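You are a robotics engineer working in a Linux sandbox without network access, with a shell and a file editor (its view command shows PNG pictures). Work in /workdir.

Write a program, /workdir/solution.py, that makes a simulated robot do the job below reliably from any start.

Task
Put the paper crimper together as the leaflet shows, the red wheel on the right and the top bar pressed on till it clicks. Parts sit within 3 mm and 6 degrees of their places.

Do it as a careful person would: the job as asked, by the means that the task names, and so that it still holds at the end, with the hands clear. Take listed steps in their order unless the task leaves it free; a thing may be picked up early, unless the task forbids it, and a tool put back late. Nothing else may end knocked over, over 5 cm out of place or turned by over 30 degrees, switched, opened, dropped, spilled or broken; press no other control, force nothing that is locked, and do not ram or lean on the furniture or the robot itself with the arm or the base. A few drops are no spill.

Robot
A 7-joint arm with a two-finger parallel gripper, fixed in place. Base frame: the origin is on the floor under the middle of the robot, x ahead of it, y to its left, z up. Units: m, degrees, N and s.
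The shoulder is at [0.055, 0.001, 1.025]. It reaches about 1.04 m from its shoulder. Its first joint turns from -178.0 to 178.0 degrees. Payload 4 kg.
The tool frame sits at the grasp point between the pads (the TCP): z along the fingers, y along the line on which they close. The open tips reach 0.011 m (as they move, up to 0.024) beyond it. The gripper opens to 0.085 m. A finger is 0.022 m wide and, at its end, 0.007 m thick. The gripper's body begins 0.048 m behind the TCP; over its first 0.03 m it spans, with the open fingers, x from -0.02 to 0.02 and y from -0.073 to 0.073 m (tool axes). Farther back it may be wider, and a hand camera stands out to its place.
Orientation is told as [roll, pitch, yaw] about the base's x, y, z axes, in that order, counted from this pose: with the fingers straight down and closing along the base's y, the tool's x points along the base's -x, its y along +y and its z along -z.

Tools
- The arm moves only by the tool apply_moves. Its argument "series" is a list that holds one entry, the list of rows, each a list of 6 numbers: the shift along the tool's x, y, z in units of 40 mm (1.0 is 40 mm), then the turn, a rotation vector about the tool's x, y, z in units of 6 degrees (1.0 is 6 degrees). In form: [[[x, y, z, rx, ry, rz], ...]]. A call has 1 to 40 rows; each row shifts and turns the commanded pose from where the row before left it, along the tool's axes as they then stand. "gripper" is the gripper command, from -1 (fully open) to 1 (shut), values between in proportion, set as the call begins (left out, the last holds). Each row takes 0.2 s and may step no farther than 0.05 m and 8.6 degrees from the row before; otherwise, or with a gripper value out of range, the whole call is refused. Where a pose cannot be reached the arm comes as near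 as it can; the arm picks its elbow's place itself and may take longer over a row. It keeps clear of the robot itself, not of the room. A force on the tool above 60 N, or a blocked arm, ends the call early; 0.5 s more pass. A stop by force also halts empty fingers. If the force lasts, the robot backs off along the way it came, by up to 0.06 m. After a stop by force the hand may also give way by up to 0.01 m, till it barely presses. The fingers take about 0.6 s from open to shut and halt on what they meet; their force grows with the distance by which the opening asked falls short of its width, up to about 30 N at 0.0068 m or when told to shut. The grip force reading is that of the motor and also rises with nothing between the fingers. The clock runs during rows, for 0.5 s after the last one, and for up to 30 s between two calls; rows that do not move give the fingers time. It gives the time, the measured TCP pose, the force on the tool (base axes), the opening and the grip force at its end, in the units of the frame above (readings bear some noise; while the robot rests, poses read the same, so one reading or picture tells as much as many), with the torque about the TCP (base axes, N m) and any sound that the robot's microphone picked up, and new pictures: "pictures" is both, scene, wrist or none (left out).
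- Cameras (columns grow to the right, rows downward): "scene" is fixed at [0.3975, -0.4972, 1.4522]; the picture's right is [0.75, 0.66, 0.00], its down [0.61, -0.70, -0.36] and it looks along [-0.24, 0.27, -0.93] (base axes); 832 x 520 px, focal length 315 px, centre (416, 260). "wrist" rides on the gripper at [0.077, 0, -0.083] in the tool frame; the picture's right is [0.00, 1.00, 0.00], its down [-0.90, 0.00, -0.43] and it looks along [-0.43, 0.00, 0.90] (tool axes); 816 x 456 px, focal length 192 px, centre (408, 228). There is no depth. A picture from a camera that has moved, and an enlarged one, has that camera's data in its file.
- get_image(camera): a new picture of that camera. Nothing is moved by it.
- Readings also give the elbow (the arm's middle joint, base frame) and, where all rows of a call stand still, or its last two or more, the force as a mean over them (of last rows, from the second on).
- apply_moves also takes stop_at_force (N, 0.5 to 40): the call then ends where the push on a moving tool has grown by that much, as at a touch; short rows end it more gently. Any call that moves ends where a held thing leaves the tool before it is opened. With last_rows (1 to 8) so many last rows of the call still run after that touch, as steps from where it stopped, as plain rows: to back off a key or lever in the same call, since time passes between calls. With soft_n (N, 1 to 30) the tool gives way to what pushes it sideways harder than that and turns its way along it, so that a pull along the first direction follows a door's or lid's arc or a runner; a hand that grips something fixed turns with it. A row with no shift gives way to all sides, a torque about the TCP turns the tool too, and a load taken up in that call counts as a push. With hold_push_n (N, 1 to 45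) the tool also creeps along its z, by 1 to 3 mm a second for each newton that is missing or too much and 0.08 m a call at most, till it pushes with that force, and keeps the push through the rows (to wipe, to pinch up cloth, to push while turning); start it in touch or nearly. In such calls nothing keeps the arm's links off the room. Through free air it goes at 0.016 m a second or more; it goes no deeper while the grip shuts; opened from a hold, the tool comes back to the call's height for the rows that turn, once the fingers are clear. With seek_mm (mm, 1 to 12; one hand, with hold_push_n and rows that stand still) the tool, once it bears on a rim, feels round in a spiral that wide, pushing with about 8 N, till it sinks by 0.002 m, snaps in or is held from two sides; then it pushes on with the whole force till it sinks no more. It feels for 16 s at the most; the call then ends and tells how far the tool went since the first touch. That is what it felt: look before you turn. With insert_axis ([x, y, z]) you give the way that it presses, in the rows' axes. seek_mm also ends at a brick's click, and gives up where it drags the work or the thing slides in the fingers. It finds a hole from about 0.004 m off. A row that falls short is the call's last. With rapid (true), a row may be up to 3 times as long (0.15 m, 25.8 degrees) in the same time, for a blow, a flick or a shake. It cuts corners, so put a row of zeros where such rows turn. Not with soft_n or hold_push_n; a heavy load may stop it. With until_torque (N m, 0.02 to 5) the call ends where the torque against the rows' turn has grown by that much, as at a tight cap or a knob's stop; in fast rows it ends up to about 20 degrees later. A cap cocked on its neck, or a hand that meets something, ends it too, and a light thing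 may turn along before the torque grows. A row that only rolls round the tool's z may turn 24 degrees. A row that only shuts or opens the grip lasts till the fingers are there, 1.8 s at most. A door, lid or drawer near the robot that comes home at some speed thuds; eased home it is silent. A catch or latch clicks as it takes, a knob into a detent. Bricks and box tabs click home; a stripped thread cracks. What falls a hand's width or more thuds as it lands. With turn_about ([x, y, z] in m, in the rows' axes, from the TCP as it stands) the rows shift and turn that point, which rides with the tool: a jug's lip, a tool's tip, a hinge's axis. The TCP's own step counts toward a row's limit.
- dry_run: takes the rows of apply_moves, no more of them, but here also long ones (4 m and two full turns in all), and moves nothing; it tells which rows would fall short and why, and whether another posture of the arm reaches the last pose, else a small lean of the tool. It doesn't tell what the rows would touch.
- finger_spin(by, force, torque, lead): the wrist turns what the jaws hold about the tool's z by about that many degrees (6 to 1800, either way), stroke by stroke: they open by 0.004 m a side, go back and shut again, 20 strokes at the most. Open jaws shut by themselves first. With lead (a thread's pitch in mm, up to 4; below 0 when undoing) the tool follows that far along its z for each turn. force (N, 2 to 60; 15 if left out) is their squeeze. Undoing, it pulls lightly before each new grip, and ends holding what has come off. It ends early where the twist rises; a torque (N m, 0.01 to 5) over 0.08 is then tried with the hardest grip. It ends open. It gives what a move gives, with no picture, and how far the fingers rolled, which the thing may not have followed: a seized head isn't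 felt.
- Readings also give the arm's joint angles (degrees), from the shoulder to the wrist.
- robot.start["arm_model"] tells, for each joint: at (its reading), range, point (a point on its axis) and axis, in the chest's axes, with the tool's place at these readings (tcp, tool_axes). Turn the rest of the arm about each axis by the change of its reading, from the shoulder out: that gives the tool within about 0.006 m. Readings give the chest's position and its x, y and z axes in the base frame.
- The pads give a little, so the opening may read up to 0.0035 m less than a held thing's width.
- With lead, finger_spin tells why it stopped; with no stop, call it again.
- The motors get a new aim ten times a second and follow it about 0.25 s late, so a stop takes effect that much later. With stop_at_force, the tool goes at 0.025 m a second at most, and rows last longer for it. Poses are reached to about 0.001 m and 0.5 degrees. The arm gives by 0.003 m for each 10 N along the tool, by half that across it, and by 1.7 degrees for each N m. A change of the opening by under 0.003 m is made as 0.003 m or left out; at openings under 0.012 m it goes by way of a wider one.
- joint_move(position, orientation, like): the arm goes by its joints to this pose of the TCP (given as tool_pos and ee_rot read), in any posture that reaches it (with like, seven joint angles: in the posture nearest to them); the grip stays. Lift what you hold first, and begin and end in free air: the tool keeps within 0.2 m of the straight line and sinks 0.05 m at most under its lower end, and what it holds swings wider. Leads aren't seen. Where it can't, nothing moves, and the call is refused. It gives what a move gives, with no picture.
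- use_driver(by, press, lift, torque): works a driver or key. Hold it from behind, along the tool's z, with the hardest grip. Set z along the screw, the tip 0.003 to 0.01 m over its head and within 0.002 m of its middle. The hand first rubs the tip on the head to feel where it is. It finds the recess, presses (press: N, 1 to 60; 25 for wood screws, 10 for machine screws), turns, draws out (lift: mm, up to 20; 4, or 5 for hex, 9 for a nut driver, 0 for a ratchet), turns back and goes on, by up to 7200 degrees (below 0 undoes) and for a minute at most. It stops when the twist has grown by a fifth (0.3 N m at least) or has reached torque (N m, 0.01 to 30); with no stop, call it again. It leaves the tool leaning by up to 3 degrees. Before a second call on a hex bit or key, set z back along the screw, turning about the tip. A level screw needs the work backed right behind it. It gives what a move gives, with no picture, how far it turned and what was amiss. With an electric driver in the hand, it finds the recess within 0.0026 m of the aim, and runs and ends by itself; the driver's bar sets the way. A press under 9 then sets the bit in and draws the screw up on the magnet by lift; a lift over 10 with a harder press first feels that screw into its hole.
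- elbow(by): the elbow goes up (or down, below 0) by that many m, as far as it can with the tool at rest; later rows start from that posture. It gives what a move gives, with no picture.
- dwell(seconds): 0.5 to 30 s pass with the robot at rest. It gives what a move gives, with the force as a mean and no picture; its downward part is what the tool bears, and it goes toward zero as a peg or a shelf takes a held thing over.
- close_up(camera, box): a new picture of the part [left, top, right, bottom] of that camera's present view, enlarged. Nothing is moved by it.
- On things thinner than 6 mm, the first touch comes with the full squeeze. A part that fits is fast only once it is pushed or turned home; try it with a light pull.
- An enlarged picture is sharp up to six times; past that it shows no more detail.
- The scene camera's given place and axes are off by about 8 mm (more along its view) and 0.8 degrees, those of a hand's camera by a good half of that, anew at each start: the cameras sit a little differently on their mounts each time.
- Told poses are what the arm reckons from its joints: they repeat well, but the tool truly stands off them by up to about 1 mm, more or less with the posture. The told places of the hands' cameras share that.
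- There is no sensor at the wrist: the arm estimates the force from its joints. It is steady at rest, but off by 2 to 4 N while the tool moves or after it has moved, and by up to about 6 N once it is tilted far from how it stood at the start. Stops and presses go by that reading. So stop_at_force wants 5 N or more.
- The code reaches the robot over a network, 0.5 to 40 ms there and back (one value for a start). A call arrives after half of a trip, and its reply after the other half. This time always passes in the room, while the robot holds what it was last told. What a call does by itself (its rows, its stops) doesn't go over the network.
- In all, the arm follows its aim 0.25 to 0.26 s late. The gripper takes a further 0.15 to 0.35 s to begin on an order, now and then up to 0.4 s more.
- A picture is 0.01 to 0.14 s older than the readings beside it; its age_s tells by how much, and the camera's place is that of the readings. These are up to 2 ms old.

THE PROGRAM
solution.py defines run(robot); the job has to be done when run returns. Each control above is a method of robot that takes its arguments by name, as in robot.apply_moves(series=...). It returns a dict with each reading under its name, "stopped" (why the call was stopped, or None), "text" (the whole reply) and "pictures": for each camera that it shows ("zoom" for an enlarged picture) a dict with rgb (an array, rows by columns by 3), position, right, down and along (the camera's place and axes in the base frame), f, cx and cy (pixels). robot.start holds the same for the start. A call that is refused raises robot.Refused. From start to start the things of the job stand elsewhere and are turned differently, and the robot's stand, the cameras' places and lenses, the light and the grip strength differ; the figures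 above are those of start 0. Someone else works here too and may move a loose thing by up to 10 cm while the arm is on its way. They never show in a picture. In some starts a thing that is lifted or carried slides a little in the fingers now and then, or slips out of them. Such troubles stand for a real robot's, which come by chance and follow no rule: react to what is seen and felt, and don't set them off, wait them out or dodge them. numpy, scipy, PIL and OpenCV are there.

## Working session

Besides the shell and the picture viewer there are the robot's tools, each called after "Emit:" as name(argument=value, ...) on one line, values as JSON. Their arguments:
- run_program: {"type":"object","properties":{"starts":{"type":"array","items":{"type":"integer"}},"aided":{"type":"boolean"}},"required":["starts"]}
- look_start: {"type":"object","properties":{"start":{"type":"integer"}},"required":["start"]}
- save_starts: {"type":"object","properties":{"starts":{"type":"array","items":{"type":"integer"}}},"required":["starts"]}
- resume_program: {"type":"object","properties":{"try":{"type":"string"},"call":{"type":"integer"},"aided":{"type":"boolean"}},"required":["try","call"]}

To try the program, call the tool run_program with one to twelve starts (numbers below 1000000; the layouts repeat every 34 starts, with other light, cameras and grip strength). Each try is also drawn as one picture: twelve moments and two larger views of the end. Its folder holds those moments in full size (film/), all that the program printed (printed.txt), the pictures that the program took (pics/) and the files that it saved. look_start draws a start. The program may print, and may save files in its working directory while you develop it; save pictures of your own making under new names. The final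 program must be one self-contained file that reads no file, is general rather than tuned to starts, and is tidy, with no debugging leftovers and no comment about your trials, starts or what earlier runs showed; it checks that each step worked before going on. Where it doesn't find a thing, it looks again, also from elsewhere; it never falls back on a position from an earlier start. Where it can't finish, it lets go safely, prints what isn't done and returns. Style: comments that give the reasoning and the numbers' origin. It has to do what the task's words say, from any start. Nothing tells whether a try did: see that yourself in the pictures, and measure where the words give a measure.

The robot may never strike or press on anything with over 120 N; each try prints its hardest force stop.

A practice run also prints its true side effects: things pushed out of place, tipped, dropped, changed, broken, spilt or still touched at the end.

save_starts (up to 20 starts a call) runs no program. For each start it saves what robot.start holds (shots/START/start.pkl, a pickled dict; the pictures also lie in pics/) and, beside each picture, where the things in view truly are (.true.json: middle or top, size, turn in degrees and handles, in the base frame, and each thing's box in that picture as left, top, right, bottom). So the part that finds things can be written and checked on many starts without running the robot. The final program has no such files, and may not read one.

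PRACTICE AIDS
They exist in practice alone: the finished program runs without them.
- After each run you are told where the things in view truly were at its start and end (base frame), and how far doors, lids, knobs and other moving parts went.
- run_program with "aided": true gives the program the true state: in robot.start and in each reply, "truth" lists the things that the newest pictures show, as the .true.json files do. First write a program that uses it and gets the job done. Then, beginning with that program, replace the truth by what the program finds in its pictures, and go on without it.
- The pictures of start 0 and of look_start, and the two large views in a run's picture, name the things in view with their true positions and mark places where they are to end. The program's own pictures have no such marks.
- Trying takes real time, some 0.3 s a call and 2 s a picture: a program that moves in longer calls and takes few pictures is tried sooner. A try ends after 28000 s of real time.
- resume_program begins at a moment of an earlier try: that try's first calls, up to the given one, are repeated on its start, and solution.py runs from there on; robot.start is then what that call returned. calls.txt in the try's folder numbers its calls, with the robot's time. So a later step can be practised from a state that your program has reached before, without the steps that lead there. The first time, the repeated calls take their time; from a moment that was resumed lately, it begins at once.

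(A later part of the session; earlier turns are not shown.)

```bash
cd /workdir; cat src/50_arm.py src/60_bench.py src/70_plan.py
```

```text
# ---------------------------------------------------------------------------
# The arm
# ---------------------------------------------------------------------------

FINGERS_DOWN = np.diag([-1.0, 1.0, -1.0])


class GiveUp(Exception):
    """The job cannot be carried on."""


class Setback(Exception):
    """Something is not as it was thought to be: look again and try anew."""


def tool_axes(yaw, pitch=0.0, roll=0.0):
    """Yaw 0 has the camera on the base's -x side; pitch raises the camera and turns its look downward."""
    return rot("z", yaw) @ rot("y", pitch) @ rot("x", roll) @ FINGERS_DOWN


def lean_and_yaw(T):
    """Splits a tool's orientation into a yaw and then a lean (a level rotation vector)."""
    z = T[:3, 2]
    lean = unit(np.cross(-UP, z)) * np.arccos(np.clip(-z[2], -1, 1))
    upright = Rotation.from_rotvec(-lean).as_matrix() @ T[:3, :3]
    return lean, heading(-upright[:, 0])


class Arm:
    def __init__(self, robot):
        self.robot = robot
        self.sounds = []
        self._read(robot.start)
        self.aim = self.tool.copy()
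        self.command = -1.0
        self.mount = np.zeros(6)
        wide = View(robot.start["pictures"]["wrist"])
        self.lens = wide
        self.camera_in_tool = inv(self.tool) @ wide.told
        model = robot.start["arm_model"]
        joints = np.array(model["point"])
        self.shoulder = np.array(robot.start["chest position"]) + joints[1]
        self.upper_arm = np.linalg.norm(joints[3] - joints[1])
        self.forearm = np.linalg.norm(joints[5] - joints[3])
        self.hand_length = np.linalg.norm(np.array(model["tcp"]) - joints[5])

    def _read(self, reply):
        self.reply = reply
        axes = Rotation.from_euler("xyz", reply["ee_rot"], degrees=True).as_matrix() @ FINGERS_DOWN
        self.tool = pose(reply["tool_pos"], axes)
        self.gap = reply["finger_gap"]
        self.sounds += [line for line in reply["text"].splitlines() if line.startswith("sound")]

    # -- what the arm can reach ---------------------------------------------

    def azimuth(self, point):
        return heading(point - self.shoulder)

    def outward(self, point):
        return unit((point - self.shoulder) * (1, 1, 0))

    def posture(self, T):
        """With the elbow up: the slack in the arm's stretch (m), the elbow, and the two last joints' angles."""
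        z = T[:3, 2]
        to_wrist = T[:3, 3] - self.hand_length * z - self.shoulder
        stretch = np.linalg.norm(to_wrist)
        along = to_wrist / stretch
        cos = np.clip((self.upper_arm ** 2 + stretch ** 2 - self.forearm ** 2) / (2 * self.upper_arm * stretch), -1, 1)
        elbow = self.upper_arm * (cos * along + np.sqrt(1 - cos ** 2) * unit(UP - along * along[2]))
        forearm = unit(to_wrist - elbow)
        y = unit(np.cross(z, forearm))
        twist = np.degrees(np.arctan2(np.cross(T[:3, 1], y) @ z, T[:3, 1] @ y))
        return self.upper_arm + self.forearm - stretch, self.shoulder + elbow, np.degrees(np.arccos(forearm @ z)), twist

    def reaches(self, T, twist_limit=160):
        """Margins from the joints' ends (117 and 175 degrees), from a straight wrist, and from a straight elbow."""
        slack, _, bend, twist = self.posture(T)
        return 0.006 < slack < 0.42 and 15 < bend < 112 and abs(twist) <= twist_limit

    def twist(self, T):
        """The last joint's angle; near its ends the present pose's sign is taken from the reading."""
        twist = self.posture(T)[3]
        if distance(T, self.aim) < 0.002 and angle_between(T, self.aim) < 1:
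            reading = self.reply["joint angles"][6]
            twist = reading + wrap(twist - reading)
        return twist

    def between(self, A, B, step=0.02, turn=6.0):
        """Poses from A to B, on an arc about the shoulder, with the wrist turning the way that avoids its end."""
        (lean_a, yaw_a), (lean_b, yaw_b) = lean_and_yaw(A), lean_and_yaw(B)
        a, b = A[:3, 3] - self.shoulder, B[:3, 3] - self.shoulder
        swing = heading(b) - heading(a)
        expected = self.twist(B) - self.twist(A) + swing
        spin = expected + wrap(yaw_b - yaw_a - expected)
        if distance(A, B) < 0.08 and angle_between(A, B) < 20:
            spin = wrap(spin)
        length = np.linalg.norm([np.radians(swing) * max(np.hypot(*a[:2]), np.hypot(*b[:2])),
                                 np.hypot(*a[:2]) - np.hypot(*b[:2]), a[2] - b[2]])
        count = int(max(1, np.ceil(length / step), np.ceil((abs(spin) + np.degrees(np.linalg.norm(lean_b - lean_a))) / turn)))
        poses = []
        for s in np.arange(1, count + 1) / count:
            radius = (1 - s) * np.hypot(*a[:2]) + s * np.hypot(*b[:2])
            p = self.shoulder + rot("z", heading(a) + s * swing) @ (radius, 0, (1 - s) * a[2] + s * b[2])
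            lean = Rotation.from_rotvec((1 - s) * lean_a + s * lean_b).as_matrix()
            poses.append(pose(p, lean @ tool_axes(yaw_a + s * spin)))
        return poses

    # -- moving --------------------------------------------------------------

    def follow(self, waypoints, step=0.03, turn=8.0, gap=None, **options):
        """Goes through the waypoints; tells whether it came to the last one unhindered.

        Rows count from the commanded pose, so that is tracked here as `aim`.
        """
        poses = [self.aim]
        for waypoint in waypoints:
            poses += self.between(poses[-1], waypoint, step, turn)
        # A last row that stands still lets the arm settle before a picture.
        poses.append(poses[-1])
        if gap is not None:
            self.command = float(np.clip(1 - 2 * gap / FULL_GAP, -1, 1))
        for first in range(0, len(poses) - 1, 40):
            part = poses[first:first + 41]
            rows = [(difference(A, B) / np.repeat([0.04, np.radians(6)], 3)).tolist() for A, B in zip(part, part[1:])]
            self._read(self.robot.apply_moves(series=[rows], gripper=self.command, **options))
            if self.reply["stopped"] or any(key.startswith("out of reach") for key in self.reply):
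                self.aim = self.tool.copy()
                return False
            # Moves end some 0.4 mm off at random; only an error that lasts is worth taking over.
            self.aim = nudged(part[-1], 0.15 * difference(part[-1], self.tool))
        return True

    def swing(self, T):
        """Goes to T by the joints and ends with the elbow up; rows would leave the elbow to drift."""
        _, _, bend, twist = self.posture(T)
        angles = Rotation.from_matrix(T[:3, :3] @ FINGERS_DOWN).as_euler("xyz", degrees=True)
        self._read(self.robot.joint_move(position=T[:3, 3].tolist(), orientation=angles.tolist(),
                                         like=[self.azimuth(T[:3, 3]), 35, 0, 65, 0, bend, twist]))
        self.aim = self.tool.copy() if self.reply["stopped"] else T

    def set_gap(self, gap):
        """A call of one still row lasts till the fingers are there; a gap of 0 grips as hard as it can."""
        self.command = float(np.clip(1 - 2 * gap / FULL_GAP, -1, 1))
        self._read(self.robot.apply_moves(series=[[[0.0] * 6]], gripper=self.command))

    # -- looking -------------------------------------------------------------

    def camera_at(self, tool):
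        return nudged(tool @ self.camera_in_tool, self.mount)

    def look(self, points=None):
        """A wrist picture, enlarged to hold the given points."""
        if points is None:
            picture = self.robot.get_image(camera="wrist")["pictures"]["wrist"]
        else:
            size = self.lens.size
            at = np.clip(self.lens.project(points, self.camera_at(self.tool)), 0, size)
            # Past six times an enlargement shows no more.
            half = size / 2 * np.clip(np.max((np.ptp(at, axis=0) + 8) / size), 1 / 6, 1)
            middle = np.clip((at.min(0) + at.max(0)) / 2, half, size - half)
            corners = [int(round(c)) for c in (*(middle - half), *(middle + half))]
            picture = self.robot.close_up(camera="wrist", box=corners)["pictures"]["zoom"]
        return View(picture, self.mount, self.tool.copy(), self.gap)

    def viewpoint(self, target, yaw, pitch, away):
        """The tool pose that has the target `away` from the camera, 6 degrees off its axis, clear of the fingers."""
        R = tool_axes(yaw, pitch)
        sight = self.camera_in_tool[:3, :3] @ rot("x", 6) @ UP
        return pose(target - R @ (self.camera_in_tool[:3, 3] + away * sight), R)


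# ---------------------------------------------------------------------------
# What is known of the table and the things on it
# ---------------------------------------------------------------------------

BACK, FRONT, RIGHT, LEFT = 90, -90, 0, 180
HALF_TURN = pose(R=rot("z", 180))


def cube(half):
    return box((-half, half), (-half, half), (-half, half))


class Bench:
    def __init__(self, frame):
        self.frame = frame
        self.white = np.ones(3, np.float32)
        self.edges = {}                                 # the leaflets' foot line and the table's edges
        self.loose = {kind: [] for kind in KINDS}       # poses
        self.fitted = []                                # (kind, pose)
        self.clutter = np.zeros((0, 3))                 # points on things that are not of the kit

    @property
    def level(self):
        return self.frame[2, 3]

    def things(self, but=None):
        """(shape, pose) of all that is known, but for the thing at that pose."""
        return ([(FRAME, self.frame)] + [(kind.shape, T) for kind, T in self.fitted]
                + [(kind.shape, T) for kind in KINDS for T in self.loose[kind] if T is not but])

    def wanted(self, kind):
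        return kind.count - sum(other is kind for other, _ in self.fitted)

    def replace(self, kind, old, new):
        """Notes that a loose thing lies elsewhere; None for `old` adds it, None for `new` takes it away."""
        self.loose[kind] = [T for T in self.loose[kind] if T is not old] + ([] if new is None else [new])

    def margin(self, points):
        """How far points on the table's top lie inside its limits."""
        return np.min([np.full(points.shape[:-1], 1.0)] + [(at - points) @ out for at, out in self.edges.values()], 0)

    # -- seeing --------------------------------------------------------------

    def note_edges(self, view):
        # The frame is screwed on square to the table; the leaflet stands loose.
        for bearing, start, span, askew in ((BACK, 0.044, (-0.15, 0.15), 12), (FRONT, 0.09, (-0.17, 0.17), 1.5),
                                            (RIGHT, 0.09, (-0.18, 0.05), 1.5), (LEFT, 0.09, (-0.05, 0.18), 1.5)):
            edge = straight_edge(view, self.frame, bearing, start, span, askew)
            if edge is not None:
                self.edges[bearing] = edge

    def note_light(self, view):
        """The grey table fills most of the ground round the frame."""
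        x, y = np.meshgrid(np.arange(-0.25, 0.25, 0.005), np.arange(-0.18, 0.04, 0.005))
        at = view.project(apply(self.frame, np.c_[x.ravel(), y.ravel(), np.zeros(x.size)]))
        colours = view.sample(at[view.inside(at)]) + 1
        self.white = np.median(colours / colours.mean(1, keepdims=True), 0)

    def colour_of(self, kind, view):
        maps = colour_maps(view, self.white, self.level)
        return np.max([maps[name] for name in kind.colours], 0)

    def take_stock(self, views, tumbled):
        """Finds the loose things anew; `tumbled` are the kinds that may lie in any stance."""
        for view in views:
            self.note_edges(view)
        self.loose = {kind: [] for kind in KINDS}
        grounds = [view.on_level(np.stack(np.meshgrid(*map(np.arange, view.size)), -1), self.level) for view in views]
        maps = [colour_maps(view, self.white, self.level) for view in views]
        for kind in KINDS:
            finds = [find for view, ground, colours in zip(views, grounds, maps) if self.wanted(kind)
                     for find in self._detect(kind, view, colours, self.margin(ground) > 0, kind in tumbled)]
            for find in sorted(finds, key=lambda find: -find.merit):
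                if len(self.loose[kind]) < self.wanted(kind) and not self._overlaps(kind, find.pose):
                    self.loose[kind].append(find.pose)
        self.clutter = np.vstack([self._clutter(view, ground) for view, ground in zip(views, grounds)])

    def _detect(self, kind, view, maps, on_table, tumbled):
        things = self.things()
        # The rollers lie over their rest, and anything may lie on the frame's base.
        solid = [(shape, T) for shape, T in things if shape not in (FRAME, REST.shape) or kind is PLATE]
        free = 1 - np.max([silhouette(view, shape, T) for shape, T in solid + view.fingers], 0)
        colour = np.max([maps[name] for name in kind.colours], 0) * free
        per_metre = view.f / (view.eye[2] - self.level)
        length = np.ptp(kind.shape.corners, axis=0).max()
        stances = [raised(T, self.level) for T in kind.stances[:None if tumbled else 1]]
        for peak in peaks(maps[kind.colours[0]] * free * on_table, kind.mark_width * per_metre,
                          0.6 * length * per_metre, kind.count + 2):
            guesses = [T for stance in stances for T in spun(
                stance, kind.mark, view.on_level(peak, apply(stance, kind.mark)[2]),
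                180 if kind.twofold and abs(stance[2, 2]) > 0.9 else 360)]
            yield from filter(plausible, locate(view, colour, kind.shape, guesses, max(0.01, 0.25 * length), things))

    def _overlaps(self, kind, T):
        inside = [np.vstack([shape.skin, [centre for centre, _ in shape.spheres]]) for shape, _ in self.things()]
        return any(kind.shape.clearance(apply(inv(T) @ U, points), 0.0) < -3.5 * MM
                   for points, (_, U) in zip(inside, self.things()))

    def _clutter(self, view, ground):
        """Coloured patches that no known thing explains, taken to stand 50 mm high."""
        width = int(0.02 * view.f / (view.eye[2] - self.level))
        known = np.max([silhouette(view, shape, T) for shape, T in self.things() + view.fingers], 0)
        odd = (hue_sat_val(view.rgb / self.white)[1] > 0.3) & ~ndimage.maximum_filter(known, width).astype(bool)
        points = ground[ndimage.minimum_filter(odd & (self.margin(ground) > 0.01), width // 3)]
        _, first = np.unique(np.floor(points[:, :2] / 0.008), axis=0, return_index=True)
        return np.vstack([points[first] + height * UP for height in (0.005, 0.02, 0.035, 0.05)])

    def refind(self, kind, T, view):
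        """The Find of a loose thing near where it is thought to lie, or None."""
        middle = apply(T, kind.shape.corners.mean(0))
        guesses = [turned_about_up(T, a, middle) for a in range(-12, 13, 6)]
        finds = locate(view, self.colour_of(kind, view), kind.shape, guesses, 0.012, self.things(but=T))
        return next(filter(plausible, finds), None)

    # -- room to move --------------------------------------------------------

    def obstacles(self, but=None):
        return np.vstack([apply(T, shape.skin) for shape, T in self.things(but)] + [self.clutter])

    def room(self, obstacles, shape, T, enough=0.012):
        """The least distance from a shape to the obstacles' points, the leaflets and any wall beside the table."""
        least = shape.clearance(apply(inv(T), obstacles), enough)
        corners = apply(T, shape.corners)
        for bearing, (at, out) in self.edges.items():
            if bearing != FRONT:
                lean = np.radians(LEAFLET_LEAN if bearing == BACK else 0)
                # These lines are known to some 5 mm only.
                least = min(least, ((at - corners) @ (np.cos(lean) * out - np.sin(lean) * UP)).min() - 0.006)
        return least

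    def over_table(self, shape, T):
        return apply(T, shape.corners)[:, 2].min() - self.level


# ---------------------------------------------------------------------------
# Planning grips and ways
# ---------------------------------------------------------------------------

LIFT = 0.06             # over a grip; the highest loose thing, the red wheel in the rest, stands 49 mm
PITCHES = (0, 10, -10, 20, -20, 30, -30, 45, -45, 55)

# tool: the pose that takes the part; hold: the part's pose in the tool; gap: the opening on the way down.
Grip = collections.namedtuple("Grip", "cost tool hold width gap")


class Planner:
    """Works out where the hand may go, with the thing at `moving` left out of the obstacles.

    Costs count in degrees of the tool's lean; a millimetre of room short of 8 costs as much as 5.
    """

    def __init__(self, arm, bench, moving=None):
        self.arm, self.bench = arm, bench
        self.obstacles = bench.obstacles(but=moving)

    def room(self, tool, gap, load=None):
        room = self.bench.room(self.obstacles, hand(gap), tool)
        return room if load is None else min(room, self.bench.room(self.obstacles, load[0], tool @ load[1]))

    def strain(self, tool, rise):
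        """The cost of the arm's posture for going straight down to this pose; endless where it can't."""
        if not (self.arm.reaches(tool) and self.arm.reaches(raised(tool, rise))):
            return np.inf
        slack, _, _, twist = self.arm.posture(raised(tool, rise))
        return 0.03 * abs(twist) + 0.5 * max(0, abs(twist) - 130) + max(0, 15 - slack / MM)

    def tightness(self, tool, gap, rise):
        """The cost of what stands near the hand on its way straight down to this pose."""
        room = np.inf
        for height in np.linspace(0, rise, 4):
            room = min(room, self.room(raised(tool, height), gap))
            if room < 1.5 * MM:
                return np.inf
        return 5 * max(0, 8 - room / MM)

    # -- grips ---------------------------------------------------------------

    def grips(self, kind, T):
        """The grips that the arm reaches on a thing lying at T, the cheapest first; room is not yet tested."""
        found = []
        for rank, (axis, middle, width, past) in enumerate(kind.pinches):
            for side, pitch in itertools.product(SIDES, PITCHES if abs(T[2, axis]) < 0.35 else ()):
                y = side * T[:3, axis]
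                z = Rotation.from_rotvec(np.radians(pitch) * y).apply(unit(y * y[2] - UP))
                tips = apply(T, np.array(middle) * MM) + past * MM * z
                tool = pose(tips - tip_reach(width * MM) * z, np.c_[np.cross(y, z), y, z])
                # The tips swing farthest out when shut; they must clear the table, and the open hand the thing itself.
                for rise in np.arange(0, 0.008, 0.001):
                    higher = raised(tool, rise)
                    if (self.bench.over_table(hand(width * MM), higher) > 1.5 * MM and hand((width + 8) * MM).clearance(
                            apply(inv(higher) @ T, kind.shape.skin), 2 * MM) > 1.5 * MM):
                        cost = 8 * rank + abs(pitch) + 2 * rise / MM + self.strain(higher, LIFT)
                        found.append(Grip(cost, higher, inv(higher) @ T, width * MM, None))
                        break
        return sorted((grip for grip in found if grip.cost < np.inf), key=lambda grip: grip.cost)

    def opened(self, grip):
        """The grip with its opening chosen: 8 mm to spare on each side, or 4 where it is cramped."""
        cost, gap = min((self.tightness(grip.tool, grip.width + 2 * spare * MM, LIFT) + 2 * (8 - spare),
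                         grip.width + 2 * spare * MM) for spare in (8, 4))
        return grip._replace(cost=grip.cost + cost, gap=gap)

    def landing(self, hold, width, goals, rise):
        """Of the (cost, pose) goals for a held part, the cheapest as (cost, pose); the cost is endless if none fits."""
        best = (np.inf, None)
        for cost, goal in goals:
            tool = goal @ inv(hold)
            if tool[2, 2] < -0.55 and abs(tool[2, 1]) < 0.35 and self.bench.over_table(hand(width), tool) > MM:
                cost += self.strain(tool, rise)
                if cost < best[0]:
                    cost += self.tightness(tool, width + 8 * MM, rise)
                    best = min(best, (cost, goal), key=lambda pair: pair[0])
        return best

    def seats(self, step):
        turns = [np.eye(4), HALF_TURN] if step.kind.twofold else [np.eye(4)]
        return [(3 * abs(lean), self.bench.frame @ step.seat @ pose(R=rot("x", lean)) @ turn)
                for lean in step.leans for turn in turns]

    def straight_in(self, step, T):
        """The best grip that takes the part from T to its seat at one go, or None."""
        best = None
        for grip in self.grips(step.kind, T):
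            limit = np.inf if best is None else best.cost
            if grip.cost < limit:
                grip = grip._replace(cost=grip.cost + self.landing(grip.hold, grip.width, self.seats(step), step.hover)[0])
            if grip.cost < limit:
                grip = self.opened(grip)
            if grip.cost < limit:
                best = grip
        return best

    # -- laying a part elsewhere ---------------------------------------------

    def free_places(self, kind, stance, near):
        """(cost, pose) for laying a thing on the table in that stance, with room all round and in easy reach."""
        bench, places = self.bench, []
        taken = cKDTree(np.vstack([self.obstacles, apply(bench.frame @ STEPS[0].seat, RED_ROLLER.shape.skin)])[:, :2])
        outline = kind.shape.skin[::7]
        for x, y, yaw in itertools.product(np.arange(-0.3, 0.31, 0.025), np.arange(-0.16, 0.01, 0.02), range(0, 360, 30)):
            T = bench.frame @ pose((x, y, 0), rot("z", yaw)) @ stance
            points = apply(T, outline)
            radius = np.hypot(*(T[:2, 3] - self.arm.shoulder[:2]))
            if 0.4 < radius < 0.72 and bench.margin(points * (1, 1, 0) + bench.level * UP).min() > 0.015:
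                room = taken.query(points[:, :2], distance_upper_bound=0.06)[0].min()
                if room > 0.026:
                    places.append((max(0, 50 - room / MM) + 50 * np.linalg.norm(T[:3, 3] - near), T))
        return sorted(places, key=lambda place: place[0])

    def elsewhere(self, step, T):
        """A grip, and a place from which the part goes straight in; a tumbled part is turned nearer to upright."""
        kind = step.kind
        grips = [grip for grip in map(self.opened, self.grips(kind, T)) if grip.cost < np.inf]
        grips.sort(key=lambda grip: grip.cost)
        stances = [S for S in kind.stances if S is not IN_REST]
        for stance in sorted(stances, key=lambda S: -S[2, 2]) if grips else ():
            upright = stance[2, 2] > 0.9
            if not upright and stance[2, 2] < T[2, 2] + 0.5:
                break
            turns = [np.eye(4), HALF_TURN] if kind.twofold and not upright else [np.eye(4)]
            places = [(cost, place @ turn) for cost, place in self.free_places(kind, stance, T[:3, 3]) for turn in turns]
            for grip in grips:
                for _, place in places[:150]:
                    if (self.landing(grip.hold, grip.width, [(0, place)], LIFT)[0] < 40
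                            and (not upright or self.straight_in(step, place))):
                        return grip, place
        return None

    def drag(self, kind, T):
        """For a thing out of reach: the open tips' pose behind it, their gap, and where they draw it to; or None."""
        out = self.arm.outward(T[:3, 3])
        corners = apply(T, kind.shape.corners) - T[:3, 3]
        gap = np.clip(0.5 * np.ptp(corners @ np.cross(UP, out)), 0, 0.06)
        for pitch in (15, 20, 25, 30, 35, 45):
            R = tool_axes(self.arm.azimuth(T[:3, 3]) + 180, pitch)
            # The leaning fingers reach back over the thing; 30 mm leaves room for that and for their width.
            tool = pose(T[:3, 3] + out * ((corners @ out).max() + 0.03) - tip_reach(gap) * R[:, 2], R)
            tool = raised(tool, 3 * MM - self.bench.over_table(hand(gap), tool))
            if self.strain(tool, LIFT) + self.tightness(tool, gap, LIFT) < 50:
                way = 0.0
                while way < 0.14 and self.bench.margin(T[:3, 3] - out * way + corners).min() > 0.03 and self.bench.room(
                        self.obstacles, kind.shape, shifted(T, -out * (way + 0.01))) > 0.006:
                    way += 0.01
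                return (tool, gap, shifted(tool, -out * (way + 0.015))) if way > 0 else None
        return None

    # -- ways through the air ------------------------------------------------

    def eased(self, tool):
        """The pose, drawn in toward the robot as far as it takes to reach it."""
        for _ in range(40):
            if self.arm.posture(tool)[0] > 0.006:
                break
            tool = shifted(tool, -0.005 * self.arm.outward(tool[:3, 3]))
        return tool

    def way(self, start, goal, gap, load=None):
        """Waypoints up, across and down, as low as leaves a centimetre of room; failing that, the roomiest."""
        ends = min(self.room(start, gap, load), self.room(goal, gap, load), 0.011) - MM
        best = (0.0, None)
        for lift in np.arange(0, 0.22, 0.02):
            a, b = (self.eased(raised(T, max(start[2, 3], goal[2, 3]) + lift - T[2, 3])) for T in (start, goal))
            across = [a] + [self.eased(T) for T in self.arm.between(a, b, 0.03, 8)]
            up_and_down = self.arm.between(start, a) + self.arm.between(b, goal)
            room = min(min(self.room(T, gap, load) for T in across),
                       min(self.room(T, gap, load) for T in up_and_down) + 0.01 - ends)
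            if load is not None and min(self.bench.over_table(load[0], T @ load[1]) for T in across) < 0.03:
                continue
            best = max(best, (room, across + [goal]), key=lambda pair: pair[0])
            if room >= 0.01:
                break
        return best[1]
```

```bash
cd /workdir; cat src/80_job.py src/x_debug.py; cat dev.py tile.py
```

```text
# ---------------------------------------------------------------------------
# The job
# ---------------------------------------------------------------------------

TABLE_HEIGHT = 0.74     # a usual work table; a first guess only, the frame's pictures tell the true height


class Job:
    def __init__(self, robot):
        self.robot = robot
        self.arm = Arm(robot)
        self.bench = None
        self.held = None            # (kind, grip) while a part is in the fingers
        self.tumbled = set()        # kinds that fell, and so may lie any way up
        self.clicked = False

    # -- getting about -------------------------------------------------------

    def travel(self, goal, gap=None, moving=None):
        """Takes the hand, and what it holds, through free air to the goal."""
        arm = self.arm
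        load = self.held and (self.held[0].shape, self.held[1].hold)
        planner = Planner(arm, self.bench, moving)
        way = planner.way(arm.aim, goal, max(arm.gap, gap or 0), load)
        if way is None:
            raise Setback("no free way")
        if not arm.follow(way, gap=gap):
            raise Setback("stopped on the way")
        # The third joint tells how far the elbow has drifted aside.
        if not self.held and abs(arm.reply["joint angles"][2]) > 30 and planner.room(goal, arm.gap) >= 0.012:
            arm.swing(goal)

    def view_from(self, tool, points):
        """An enlarged picture of the points from about that pose."""
        planner = Planner(self.arm, self.bench)
        for _ in range(20):
            tool = planner.eased(tool)
            if planner.room(tool, FULL_GAP) >= 0.012:
                break
            tool = raised(tool, 0.01)
        self.travel(tool, FULL_GAP)
        return self.arm.look(points)

    # -- the first look round ------------------------------------------------

    def green_spots(self, views):
        """Places at table height that are green in the views, the greenest first.

        Something green at another height falls on a different place in each view.
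        """
        line = np.arange(-1, 1, 0.005)
        grid = np.stack([*np.meshgrid(line, line), np.full((len(line), len(line)), TABLE_HEIGHT + 0.02)], -1)
        votes = 0
        for view in views:
            at = view.project(grid)
            votes = votes + view.sample(at, green(view.rgb)) * view.inside(at)
        radius = np.linalg.norm((grid - self.arm.shoulder)[..., :2], axis=-1)
        return [grid[int(v), int(u)] for u, v in peaks(votes * ((radius > 0.3) & (radius < 0.9)), 16, 25, 3)]

    def find_frame(self):
        """Goes over the frame, and returns the picture of it from there and its pose in that picture."""
        arm = self.arm

        def look_down_on(spot):
            # The fingers stay 0.3 m over the table, higher than the leaflets, and the camera looks back at the spot.
            tool = pose(spot - 0.11 * arm.outward(spot), tool_axes(arm.azimuth(spot) + 180))
            tool[2, 3] = TABLE_HEIGHT + 0.31
            while arm.posture(tool)[0] < 0.02:
                tool = shifted(tool, -0.01 * arm.outward(spot))
            arm.swing(tool)

        def searches():
            yield [View(picture) for picture in self.robot.start["pictures"].values()]
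            home = arm.azimuth(arm.tool[:3, 3])
            for turn in (0, 45, 90, -45, -90):
                look_down_on(arm.shoulder + rot("z", np.clip(home + turn, -150, 150)) @ (0.55, 0, 0))
                yield [arm.look()]

        for views in searches():
            for spot in self.green_spots(views):
                look_down_on(spot)
                view = arm.look(spot + box((-0.15, 0.15), (-0.15, 0.15), (0, 0.02)))
                paint, middle = green(view.rgb), FRAME.corners.mean(0)
                for radius in (0.08, 0.02):
                    # The outline changes with the angle of view, so a wide search is followed by a narrow one.
                    finds = locate(view, paint, FRAME, spun(pose(TABLE_HEIGHT * UP), middle, spot, 360), radius, sink=0.01)
                    spot = apply(finds[0].pose, middle) if finds else spot
                if finds and plausible(finds[0]):
                    return view, finds[0].pose
        raise GiveUp("the green frame is not to be seen")

    def measure_frame(self):
        """Looks at the frame from both sides, which tells its pose and how the camera sits on the hand."""
        arm = self.arm
        view, frame = self.find_frame()
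        wide = arm.look()
        self.bench = bench = Bench(frame)
        bench.note_edges(wide)
        bench.note_light(wide)
        views, frames = [view], [frame]
        for twist, pitch in ((-70, 25), (0, 5), (70, 25), (40, 0), (-40, 0)):
            target = apply(bench.frame, (0, -0.02, 0.04))
            tool = arm.viewpoint(target, arm.azimuth(target) + 180 + twist, pitch, 0.23)
            view = self.view_from(tool, apply(bench.frame, FRAME.corners * 1.15))
            finds = locate(view, green(view.rgb), FRAME, [bench.frame], 0.025, sink=0.01, tilt=1)
            if finds and plausible(finds[0]):
                views.append(view)
                frames.append(finds[0].pose)
            if len(views) == 4:
                break
        arm.mount, bench.frame, edges = calibrate(views, frames)
        if len(views) < 4 or edges < 0.45:
            raise GiveUp("the pictures of the frame do not agree")
        wide.camera = nudged(wide.told, arm.mount)
        bench.note_edges(wide)

    def survey(self, kind):
        """Looks over the table, from more and more places till a loose thing of that kind is found."""
        bench, views = self.bench, []
        # (across the table, turn of the camera from the back); from either side, the uprights hide little.
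        for lookouts in ([(-0.13, 0), (0.13, 0)], [(0, 60), (0, -60)], [(-0.27, 0), (0.27, 0)]):
            for x, turn in lookouts:
                tool = bench.frame @ pose((x, -0.11, 0.26), tool_axes(turn - 90, 10))
                ground = box((1.3 * x - 0.22, 1.3 * x + 0.22), (-0.21, 0.1), (0, 0.02))
                views.append(self.view_from(tool, apply(bench.frame, ground)))
            bench.take_stock(views, self.tumbled)
            if not bench.loose[kind] and kind not in self.tumbled:
                self.tumbled.add(kind)
                bench.take_stock(views, self.tumbled)
            if bench.loose[kind]:
                return
        raise GiveUp(f"the {kind.name} is not to be found")

    # -- taking and putting --------------------------------------------------

    def take(self, kind, T, grip):
        """Picks up the thing thought to lie at T, looking at it from above and again between the fingers."""
        arm, bench = self.arm, self.bench
        around = (apply(T, kind.shape.corners)[:, None] + cube(0.015)).reshape(-1, 3)
        self.travel(raised(grip.tool, LIFT), grip.gap)
        find = bench.refind(kind, T, arm.look(around))
        if find is None:
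            raise Setback("the part is gone")
        tool = find.pose @ inv(grip.hold)
        tool[2, 3] = max(tool[2, 3], grip.tool[2, 3] - MM)
        bench.replace(kind, T, find.pose)
        if Planner(arm, bench, find.pose).tightness(tool, grip.gap, LIFT) == np.inf:
            return False
        arm.follow([raised(tool, LIFT), raised(tool, 0.03)], step=0.015)
        there = arm.follow([tool], step=0.005, stop_at_force=8) and bench.refind(kind, find.pose, arm.look(around))
        if not there or distance(there.pose, find.pose) > (grip.gap - grip.width) / 2:
            arm.follow([raised(tool, LIFT)], step=0.015)
            raise Setback("the fingers did not come down round the part")
        arm.set_gap(0)
        bench.replace(kind, find.pose, None)
        self.held = (kind, grip)
        if not (self.holding() and arm.follow([raised(tool, LIFT)], step=0.012) and self.holding()):
            raise Setback("the part was not lifted")
        return True

    def holding(self):
        """The pads give, so the opening reads up to 3.5 mm under the width."""
        return self.held is not None and -4.5 * MM < self.arm.gap - self.held[1].width < 2.5 * MM

    def measure_hold(self, with_frame):
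        """How the part sits in the fingers; the frame is fitted in the same picture, so their errors cancel."""
        arm, bench = self.arm, self.bench
        kind, grip = self.held
        T = arm.tool @ grip.hold
        points = (apply(T, kind.shape.corners)[:, None] + cube(0.012)).reshape(-1, 3)
        view = arm.look(np.vstack([points, apply(bench.frame, FRAME.corners)]) if with_frame else points)
        colour = bench.colour_of(kind, view)
        pads = pose((0, 0, tip_reach(grip.width) - 0.008))

        def place(x):
            return nudged(view.tool @ pads, x) @ inv(pads) @ grip.hold

        # Between flat pads a part can only slide along them and turn about the line on which they close.
        spread = np.array([0.004, 0.0003, 0.004, 0.01, 0.15, 0.01])
        slides = sorted(itertools.product((0, -5, 5), (0, 5, -5, 10), (0, -8, 8, -18, 18)),
                        key=lambda s: np.dot(s, s) - 0.6 * s[2] ** 2)
        best = None
        for along, out, turn in slides:
            x, edges = fit([Sighting(view, kind.shape, place, bench.things())],
                           [along * MM, 0, out * MM, 0, np.radians(turn), 0], spread, [3, 2, 1.3, 0.8, 0.5], np.zeros(6))
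            find = appraise(view, colour, kind.shape, place(x), edges, bench.things())
            best = find if best is None or find.merit > best.merit else best
            if best.edges > 0.7:
                break
        if not plausible(best):
            raise Setback("the part is not in the fingers as it should be")
        self.held = (kind, grip._replace(hold=inv(view.tool) @ best.pose))
        if with_frame:
            others = bench.things()[1:] + [(kind.shape, best.pose)]
            frame, edges = fit_lying([view], FRAME, bench.frame, [1.5, 1, 0.7, 0.5], others, slide=MM, spin=0.2, sink=0.3 * MM)
            return frame @ inv(bench.frame) if edges > 0.45 else np.eye(4)
        return np.eye(4)

    def put(self, goals, hover, with_frame):
        """Brings the held part down onto the best of the goals; returns where it stopped and how far short."""
        arm, planner = self.arm, Planner(self.arm, self.bench)
        correction = np.eye(4)
        for look in range(4):
            kind, grip = self.held
            goal = planner.landing(grip.hold, grip.width, goals, hover)[1]
            if goal is None:
                raise Setback("the part has slid too far in the fingers")
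            tool = correction @ goal @ inv(grip.hold)
            near = distance(arm.aim, raised(tool, hover)) < 3 * MM and angle_between(arm.aim, tool) < 2.5
            if look and near:
                break
            if look:
                arm.follow([raised(arm.aim, 0.004), raised(tool, hover + 0.004), raised(tool, hover)], step=0.01, turn=4)
            else:
                self.travel(raised(tool, hover))
            if not self.holding():
                raise Setback("the part slipped out")
            correction = self.measure_hold(with_frame)
        arm.follow([raised(tool, hover - 0.003)], step=0.005)
        arm.follow([raised(tool, -0.002)], step=0.005, stop_at_force=12)
        if not self.holding():
            raise Setback("the part slipped out")
        return correction @ goal, arm.tool[2, 3] - tool[2, 3]

    def let_go(self, rise):
        """Opens by 4 mm a side and rises straight up; returns where the part was left."""
        arm, (kind, grip) = self.arm, self.held
        T = arm.tool @ grip.hold
        self.held = None
        arm.set_gap(grip.width + 8 * MM)
        arm.follow([Planner(arm, self.bench).eased(raised(arm.aim, rise))], step=0.012)
        return T

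    def lay_aside(self, step, T):
        """Moves a part that cannot go straight in from where it lies, or is in the way."""
        planner = Planner(self.arm, self.bench, T)
        plan = planner.elsewhere(step, T)
        if plan is not None:
            if self.take(step.kind, T, plan[0]):
                place, _ = self.put([(0, plan[1])], 0.02, with_frame=False)
                self.let_go(LIFT)
                self.bench.replace(step.kind, None, place)
            return
        plan = planner.drag(step.kind, T)
        if plan is None:
            raise Setback(f"there is no way to take the {step.kind.name}")
        behind, gap, nearer = plan
        self.travel(raised(behind, LIFT), gap)
        if self.arm.follow([behind], step=0.005, stop_at_force=8):
            self.arm.follow([nearer], step=0.005, stop_at_force=12)
        self.arm.follow([raised(self.arm.aim, LIFT)], step=0.012)
        self.survey(step.kind)

    # -- the leaflet's steps -------------------------------------------------

    def in_the_way(self, step):
        """A loose part beside the frame where the red wheel is to come, with its step; or None."""
        wheel = cKDTree(apply(self.bench.frame @ step.seat, step.kind.shape.skin)[:, :2])
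        for other in STEPS[1:] if step.kind is RED_ROLLER else ():
            for T in self.bench.loose[other.kind]:
                if wheel.query(apply(T, other.kind.shape.skin)[:, :2])[0].min() < 0.012:
                    return other, T
        return None

    def seated(self, step, T):
        """Looks whether the part left at T sits within half of what the task allows; returns that and its pose."""
        view = self.arm.look((apply(T, step.kind.shape.corners)[:, None] + cube(0.015)).reshape(-1, 3))
        T, edges = fit_lying([view], step.kind.shape, T, [3, 2, 1.3, 0.8, 0.5], self.bench.things(),
                             slide=0.002, spin=2, sink=0.002, tilt=2)
        seat = self.bench.frame @ step.seat
        askew = np.degrees(np.arccos(min(1, abs(T[:3, 0] @ seat[:3, 0]))))
        return edges > 0.3 and distance(T, seat) < 2 * MM and askew < 3, T

    def try_step(self, step):
        """One move toward the step: clearing the way, turning the part, or putting it in. Tells if it is done."""
        arm, bench, kind = self.arm, self.bench, step.kind
        if not bench.loose[kind]:
            self.survey(kind)
        if self.in_the_way(step):
            self.lay_aside(*self.in_the_way(step))
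            return False
        plans = [(Planner(arm, bench, T).straight_in(step, T), T) for T in bench.loose[kind]]
        grip, T = min(plans, key=lambda plan: plan[0].cost if plan[0] else np.inf)
        if grip is None:
            self.lay_aside(step, T)
            return False
        if not self.take(kind, T, grip):
            return False
        for _ in range(4):
            seat, short = self.put(Planner(arm, bench).seats(step), step.hover, with_frame=True)
            if short < (6 if kind is BAR else 2) * MM:
                break
            arm.follow([raised(arm.aim, step.hover - short)], step=0.01)
        else:
            raise Setback("the part does not go in")
        T = self.let_go(max(step.hover, 0.04))
        sits, T = self.seated(step, T)
        bench.fitted.append((kind, T))
        return True

    def do(self, step):
        for _ in range(12):
            try:
                if self.try_step(step):
                    return
            except Setback as why:
                print("setback", why)
                raise GiveUp("setback")
        raise GiveUp(f"the {step.kind.name} would not go in")

    def work(self):
        self.measure_frame()
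        for step in STEPS:
            self.do(step)


def run(robot):
    job = Job(robot)
    try:
        job.work()
    except GiveUp as why:
        print(f"Not finished: {why}.")


import time as _t, traceback as _tb, pickle as _pk
np.set_printoptions(precision=2,suppress=True,linewidth=200)
_L=open('log.txt','w');_S={'n':0,'view':None,'job':None}
def _log(*a):
    j=_S['job'];print(f"[{j.arm.reply['time']:.0f}s c{_t.process_time():.0f}]" if j else '',*a,file=_L,flush=True)
def _rel(T):
    b=_S['job'].bench
    if T is None: return None
    D=inv(b.frame)@T if b else T
    return str(np.round(D[:3,3]*1000,1))+str(np.round(Rotation.from_matrix(D[:3,:3]).as_euler('xyz',degrees=True),1))
def _draw(v,items,name):
    im=np.ascontiguousarray(np.clip(v.rgb[:,:,::-1],0,255).astype(np.uint8))
    for k,(S,T) in enumerate(items):
        i,at,n=v.edges_of(S,T,[x for j,x in enumerate(items) if j!=k])
        for u in np.round(at).astype(int): im[u[1]:u[1]+2,u[0]]=(255,0,255)
    _S['n']+=1;cv2.imwrite(f"d{_S['n']:02d}_{name}.jpg",im,[1,90]);return _S['n']
def _wrap(cls,name,after=None,before=None):
    f=getattr(cls,name)
    def g(self,*a,**k):
        if before: before(self,*a,**k)
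        r=f(self,*a,**k)
        if after: after(self,r,*a,**k)
        return r
    setattr(cls,name,g)
_wrap(Job,'__init__',lambda s,r,*a:_S.update(job=s))
def _mv(s,r,*a,**k):
    R=s.reply;_log('  move',r,_rel(s.tool@pose(R=FINGERS_DOWN)),'gap',round(s.gap*1000,1),'F',R['force'],'j',np.round(R['joint angles']).astype(int),R['stopped'] or '',[l for l in R['text'].splitlines() if 'sound' in l or 'reach' in l] or '')
_wrap(Arm,'follow',_mv);_wrap(Arm,'swing',_mv);_wrap(Arm,'set_gap',_mv)
_wrap(Arm,'look',lambda s,r,*a:_S.update(view=r))
def _F(f): return None if f is None else f'e{f.edges:.2f} c{f.colour:.2f} s{f.seen:.2f} {_rel(f.pose)}'
def _keep(name,*o):
    if _KEEP: _pk.dump(o,open(f"k{_S['n']:02d}_{name}.pkl",'wb'))
_KEEP=False
_wrap(Bench,'refind',lambda s,r,kind,T,v:_log('refind',kind.name,_F(r),_draw(v,[(kind.shape,r.pose if r else T)],'refind')))
def _stock(s,r,views,*a):
    _log('stock',[(k.name[:5],_rel(T)) for k in KINDS for T in s.loose[k]],[_draw(v,s.things(),'stock') for v in views[-2:]],{k:int(np.linalg.norm(apply(inv(s.frame),a))*1000) for k,(a,o) in s.edges.items()})
_wrap(Bench,'take_stock',_stock)
_wrap(Job,'measure_frame',lambda s,r:_log('frame',s.bench.frame[:3,3]*1000,heading(s.bench.frame[:3,0]),'mount',s.arm.mount[:3]*1000,np.degrees(s.arm.mount[3:])))
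def _pitch(T): return round(float(np.degrees(np.arcsin(T[2,0]))))
_wrap(Job,'take',None,lambda s,kind,T,g:_log('TAKE',kind.name,_rel(T),'cost',round(g.cost),'pitch',_pitch(g.tool),'w',g.width,'gap',round(g.gap,3)))
_ap=appraise
def appraise(*a):
    f=_ap(*a);_S.setdefault('finds',[]).append(f);return f
_mh=Job.measure_hold
def _measure(s,*a,**k):
    _S['finds']=[];h0=s.held[1].hold
    try:
        c=_mh(s,*a,**k)
    except Setback:
        b=max(_S['finds'],key=lambda f:f.merit);_log('hold FAIL',_F(b),_draw(_S['view'],[(s.held[0].shape,b.pose)],'hold'));raise
    b=max(_S['finds'],key=lambda f:f.merit);d=difference(h0,s.held[1].hold);fr=difference(s.bench.frame,c@s.bench.frame)
    _log('hold',_F(b),'tries',len(_S['finds']),'slid',d[:3]*1000,np.degrees(d[3:]),'frame',fr[:3]*1000,round(np.degrees(fr[5]),2),_draw(_S['view'],[(s.held[0].shape,b.pose),(FRAME,c@s.bench.frame)]+s.bench.things()[1:],'hold'))
    return c
Job.measure_hold=_measure
_wrap(Job,'put',lambda s,r,*a,**k:_log('PUT',_rel(r[0]),'short',round(r[1]*1000,1)))
_fl=fit_lying
def fit_lying(*a,**k):
    r=_fl(*a,**k);_S['edges']=r[1];return r
_wrap(Job,'seated',lambda s,r,step,T:_log('seated',r[0],_rel(r[1]),'e',round(_S['edges'],2),_draw(_S['view'],[(step.kind.shape,r[1])]+s.bench.things(),'seated')))
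_wrap(Job,'lay_aside',None,lambda s,step,T:_log('ASIDE',step.kind.name,_rel(T)))
_si=Setback.__init__
def _sb(self,*a): _si(self,*a);_log('SETBACK',*a)
Setback.__init__=_sb
_run=run
def run(robot):
    try: _run(robot)
    except Exception: _log(_tb.format_exc());print('CRASH',_tb.format_exc()[-300:])
    _log('END')
import glob,pickle,json,time,sys
for f in sorted(glob.glob('/workdir/src/[1-8]*.py')): exec(open(f).read())
from tile import tile
np.set_printoptions(precision=3,suppress=True,linewidth=200)
def draw(v,items,up=1,blockers=()):
    im=np.ascontiguousarray(np.clip(v.rgb[:,:,::-1],0,255).astype(np.uint8))
    if up!=1: im=cv2.resize(im,None,fx=up,fy=up,interpolation=cv2.INTER_CUBIC)
    for S,T in items:
        i,at,n=v.edges_of(S,T,blockers)
        for u in at:
            u=np.round((u+0.5)*up-0.5).astype(int)
            if 0<=u[0]<im.shape[1] and 0<=u[1]<im.shape[0]: im[u[1],u[0]]=(255,0,255)
    return im
def truth(s):
    out={}
    for f in glob.glob(f'/workdir/shots/{s%34}/pics/*.true.json'):
        for t in json.load(open(f))['things']: out[(t['name'],tuple(t['centre']))]=t
    return list(out.values())
import sys,cv2,numpy as np
def tile(files,out,cols=2,scale=1):
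    ims=[cv2.imread(f) if isinstance(f,str) else f for f in files]
    h=max(i.shape[0] for i in ims);w=max(i.shape[1] for i in ims)
    ims=[cv2.copyMakeBorder(i,0,h-i.shape[0],0,w-i.shape[1],0) for i in ims]
    while len(ims)%cols: ims.append(np.zeros_like(ims[0]))
    M=np.vstack([np.hstack(ims[i:i+cols]) for i in range(0,len(ims),cols)])
    if scale!=1: M=cv2.resize(M,None,fx=scale,fy=scale,interpolation=cv2.INTER_AREA)
    cv2.imwrite(out,M)
if __name__=='__main__': tile(sys.argv[4:],sys.argv[1],int(sys.argv[2]),float(sys.argv[3]))
```

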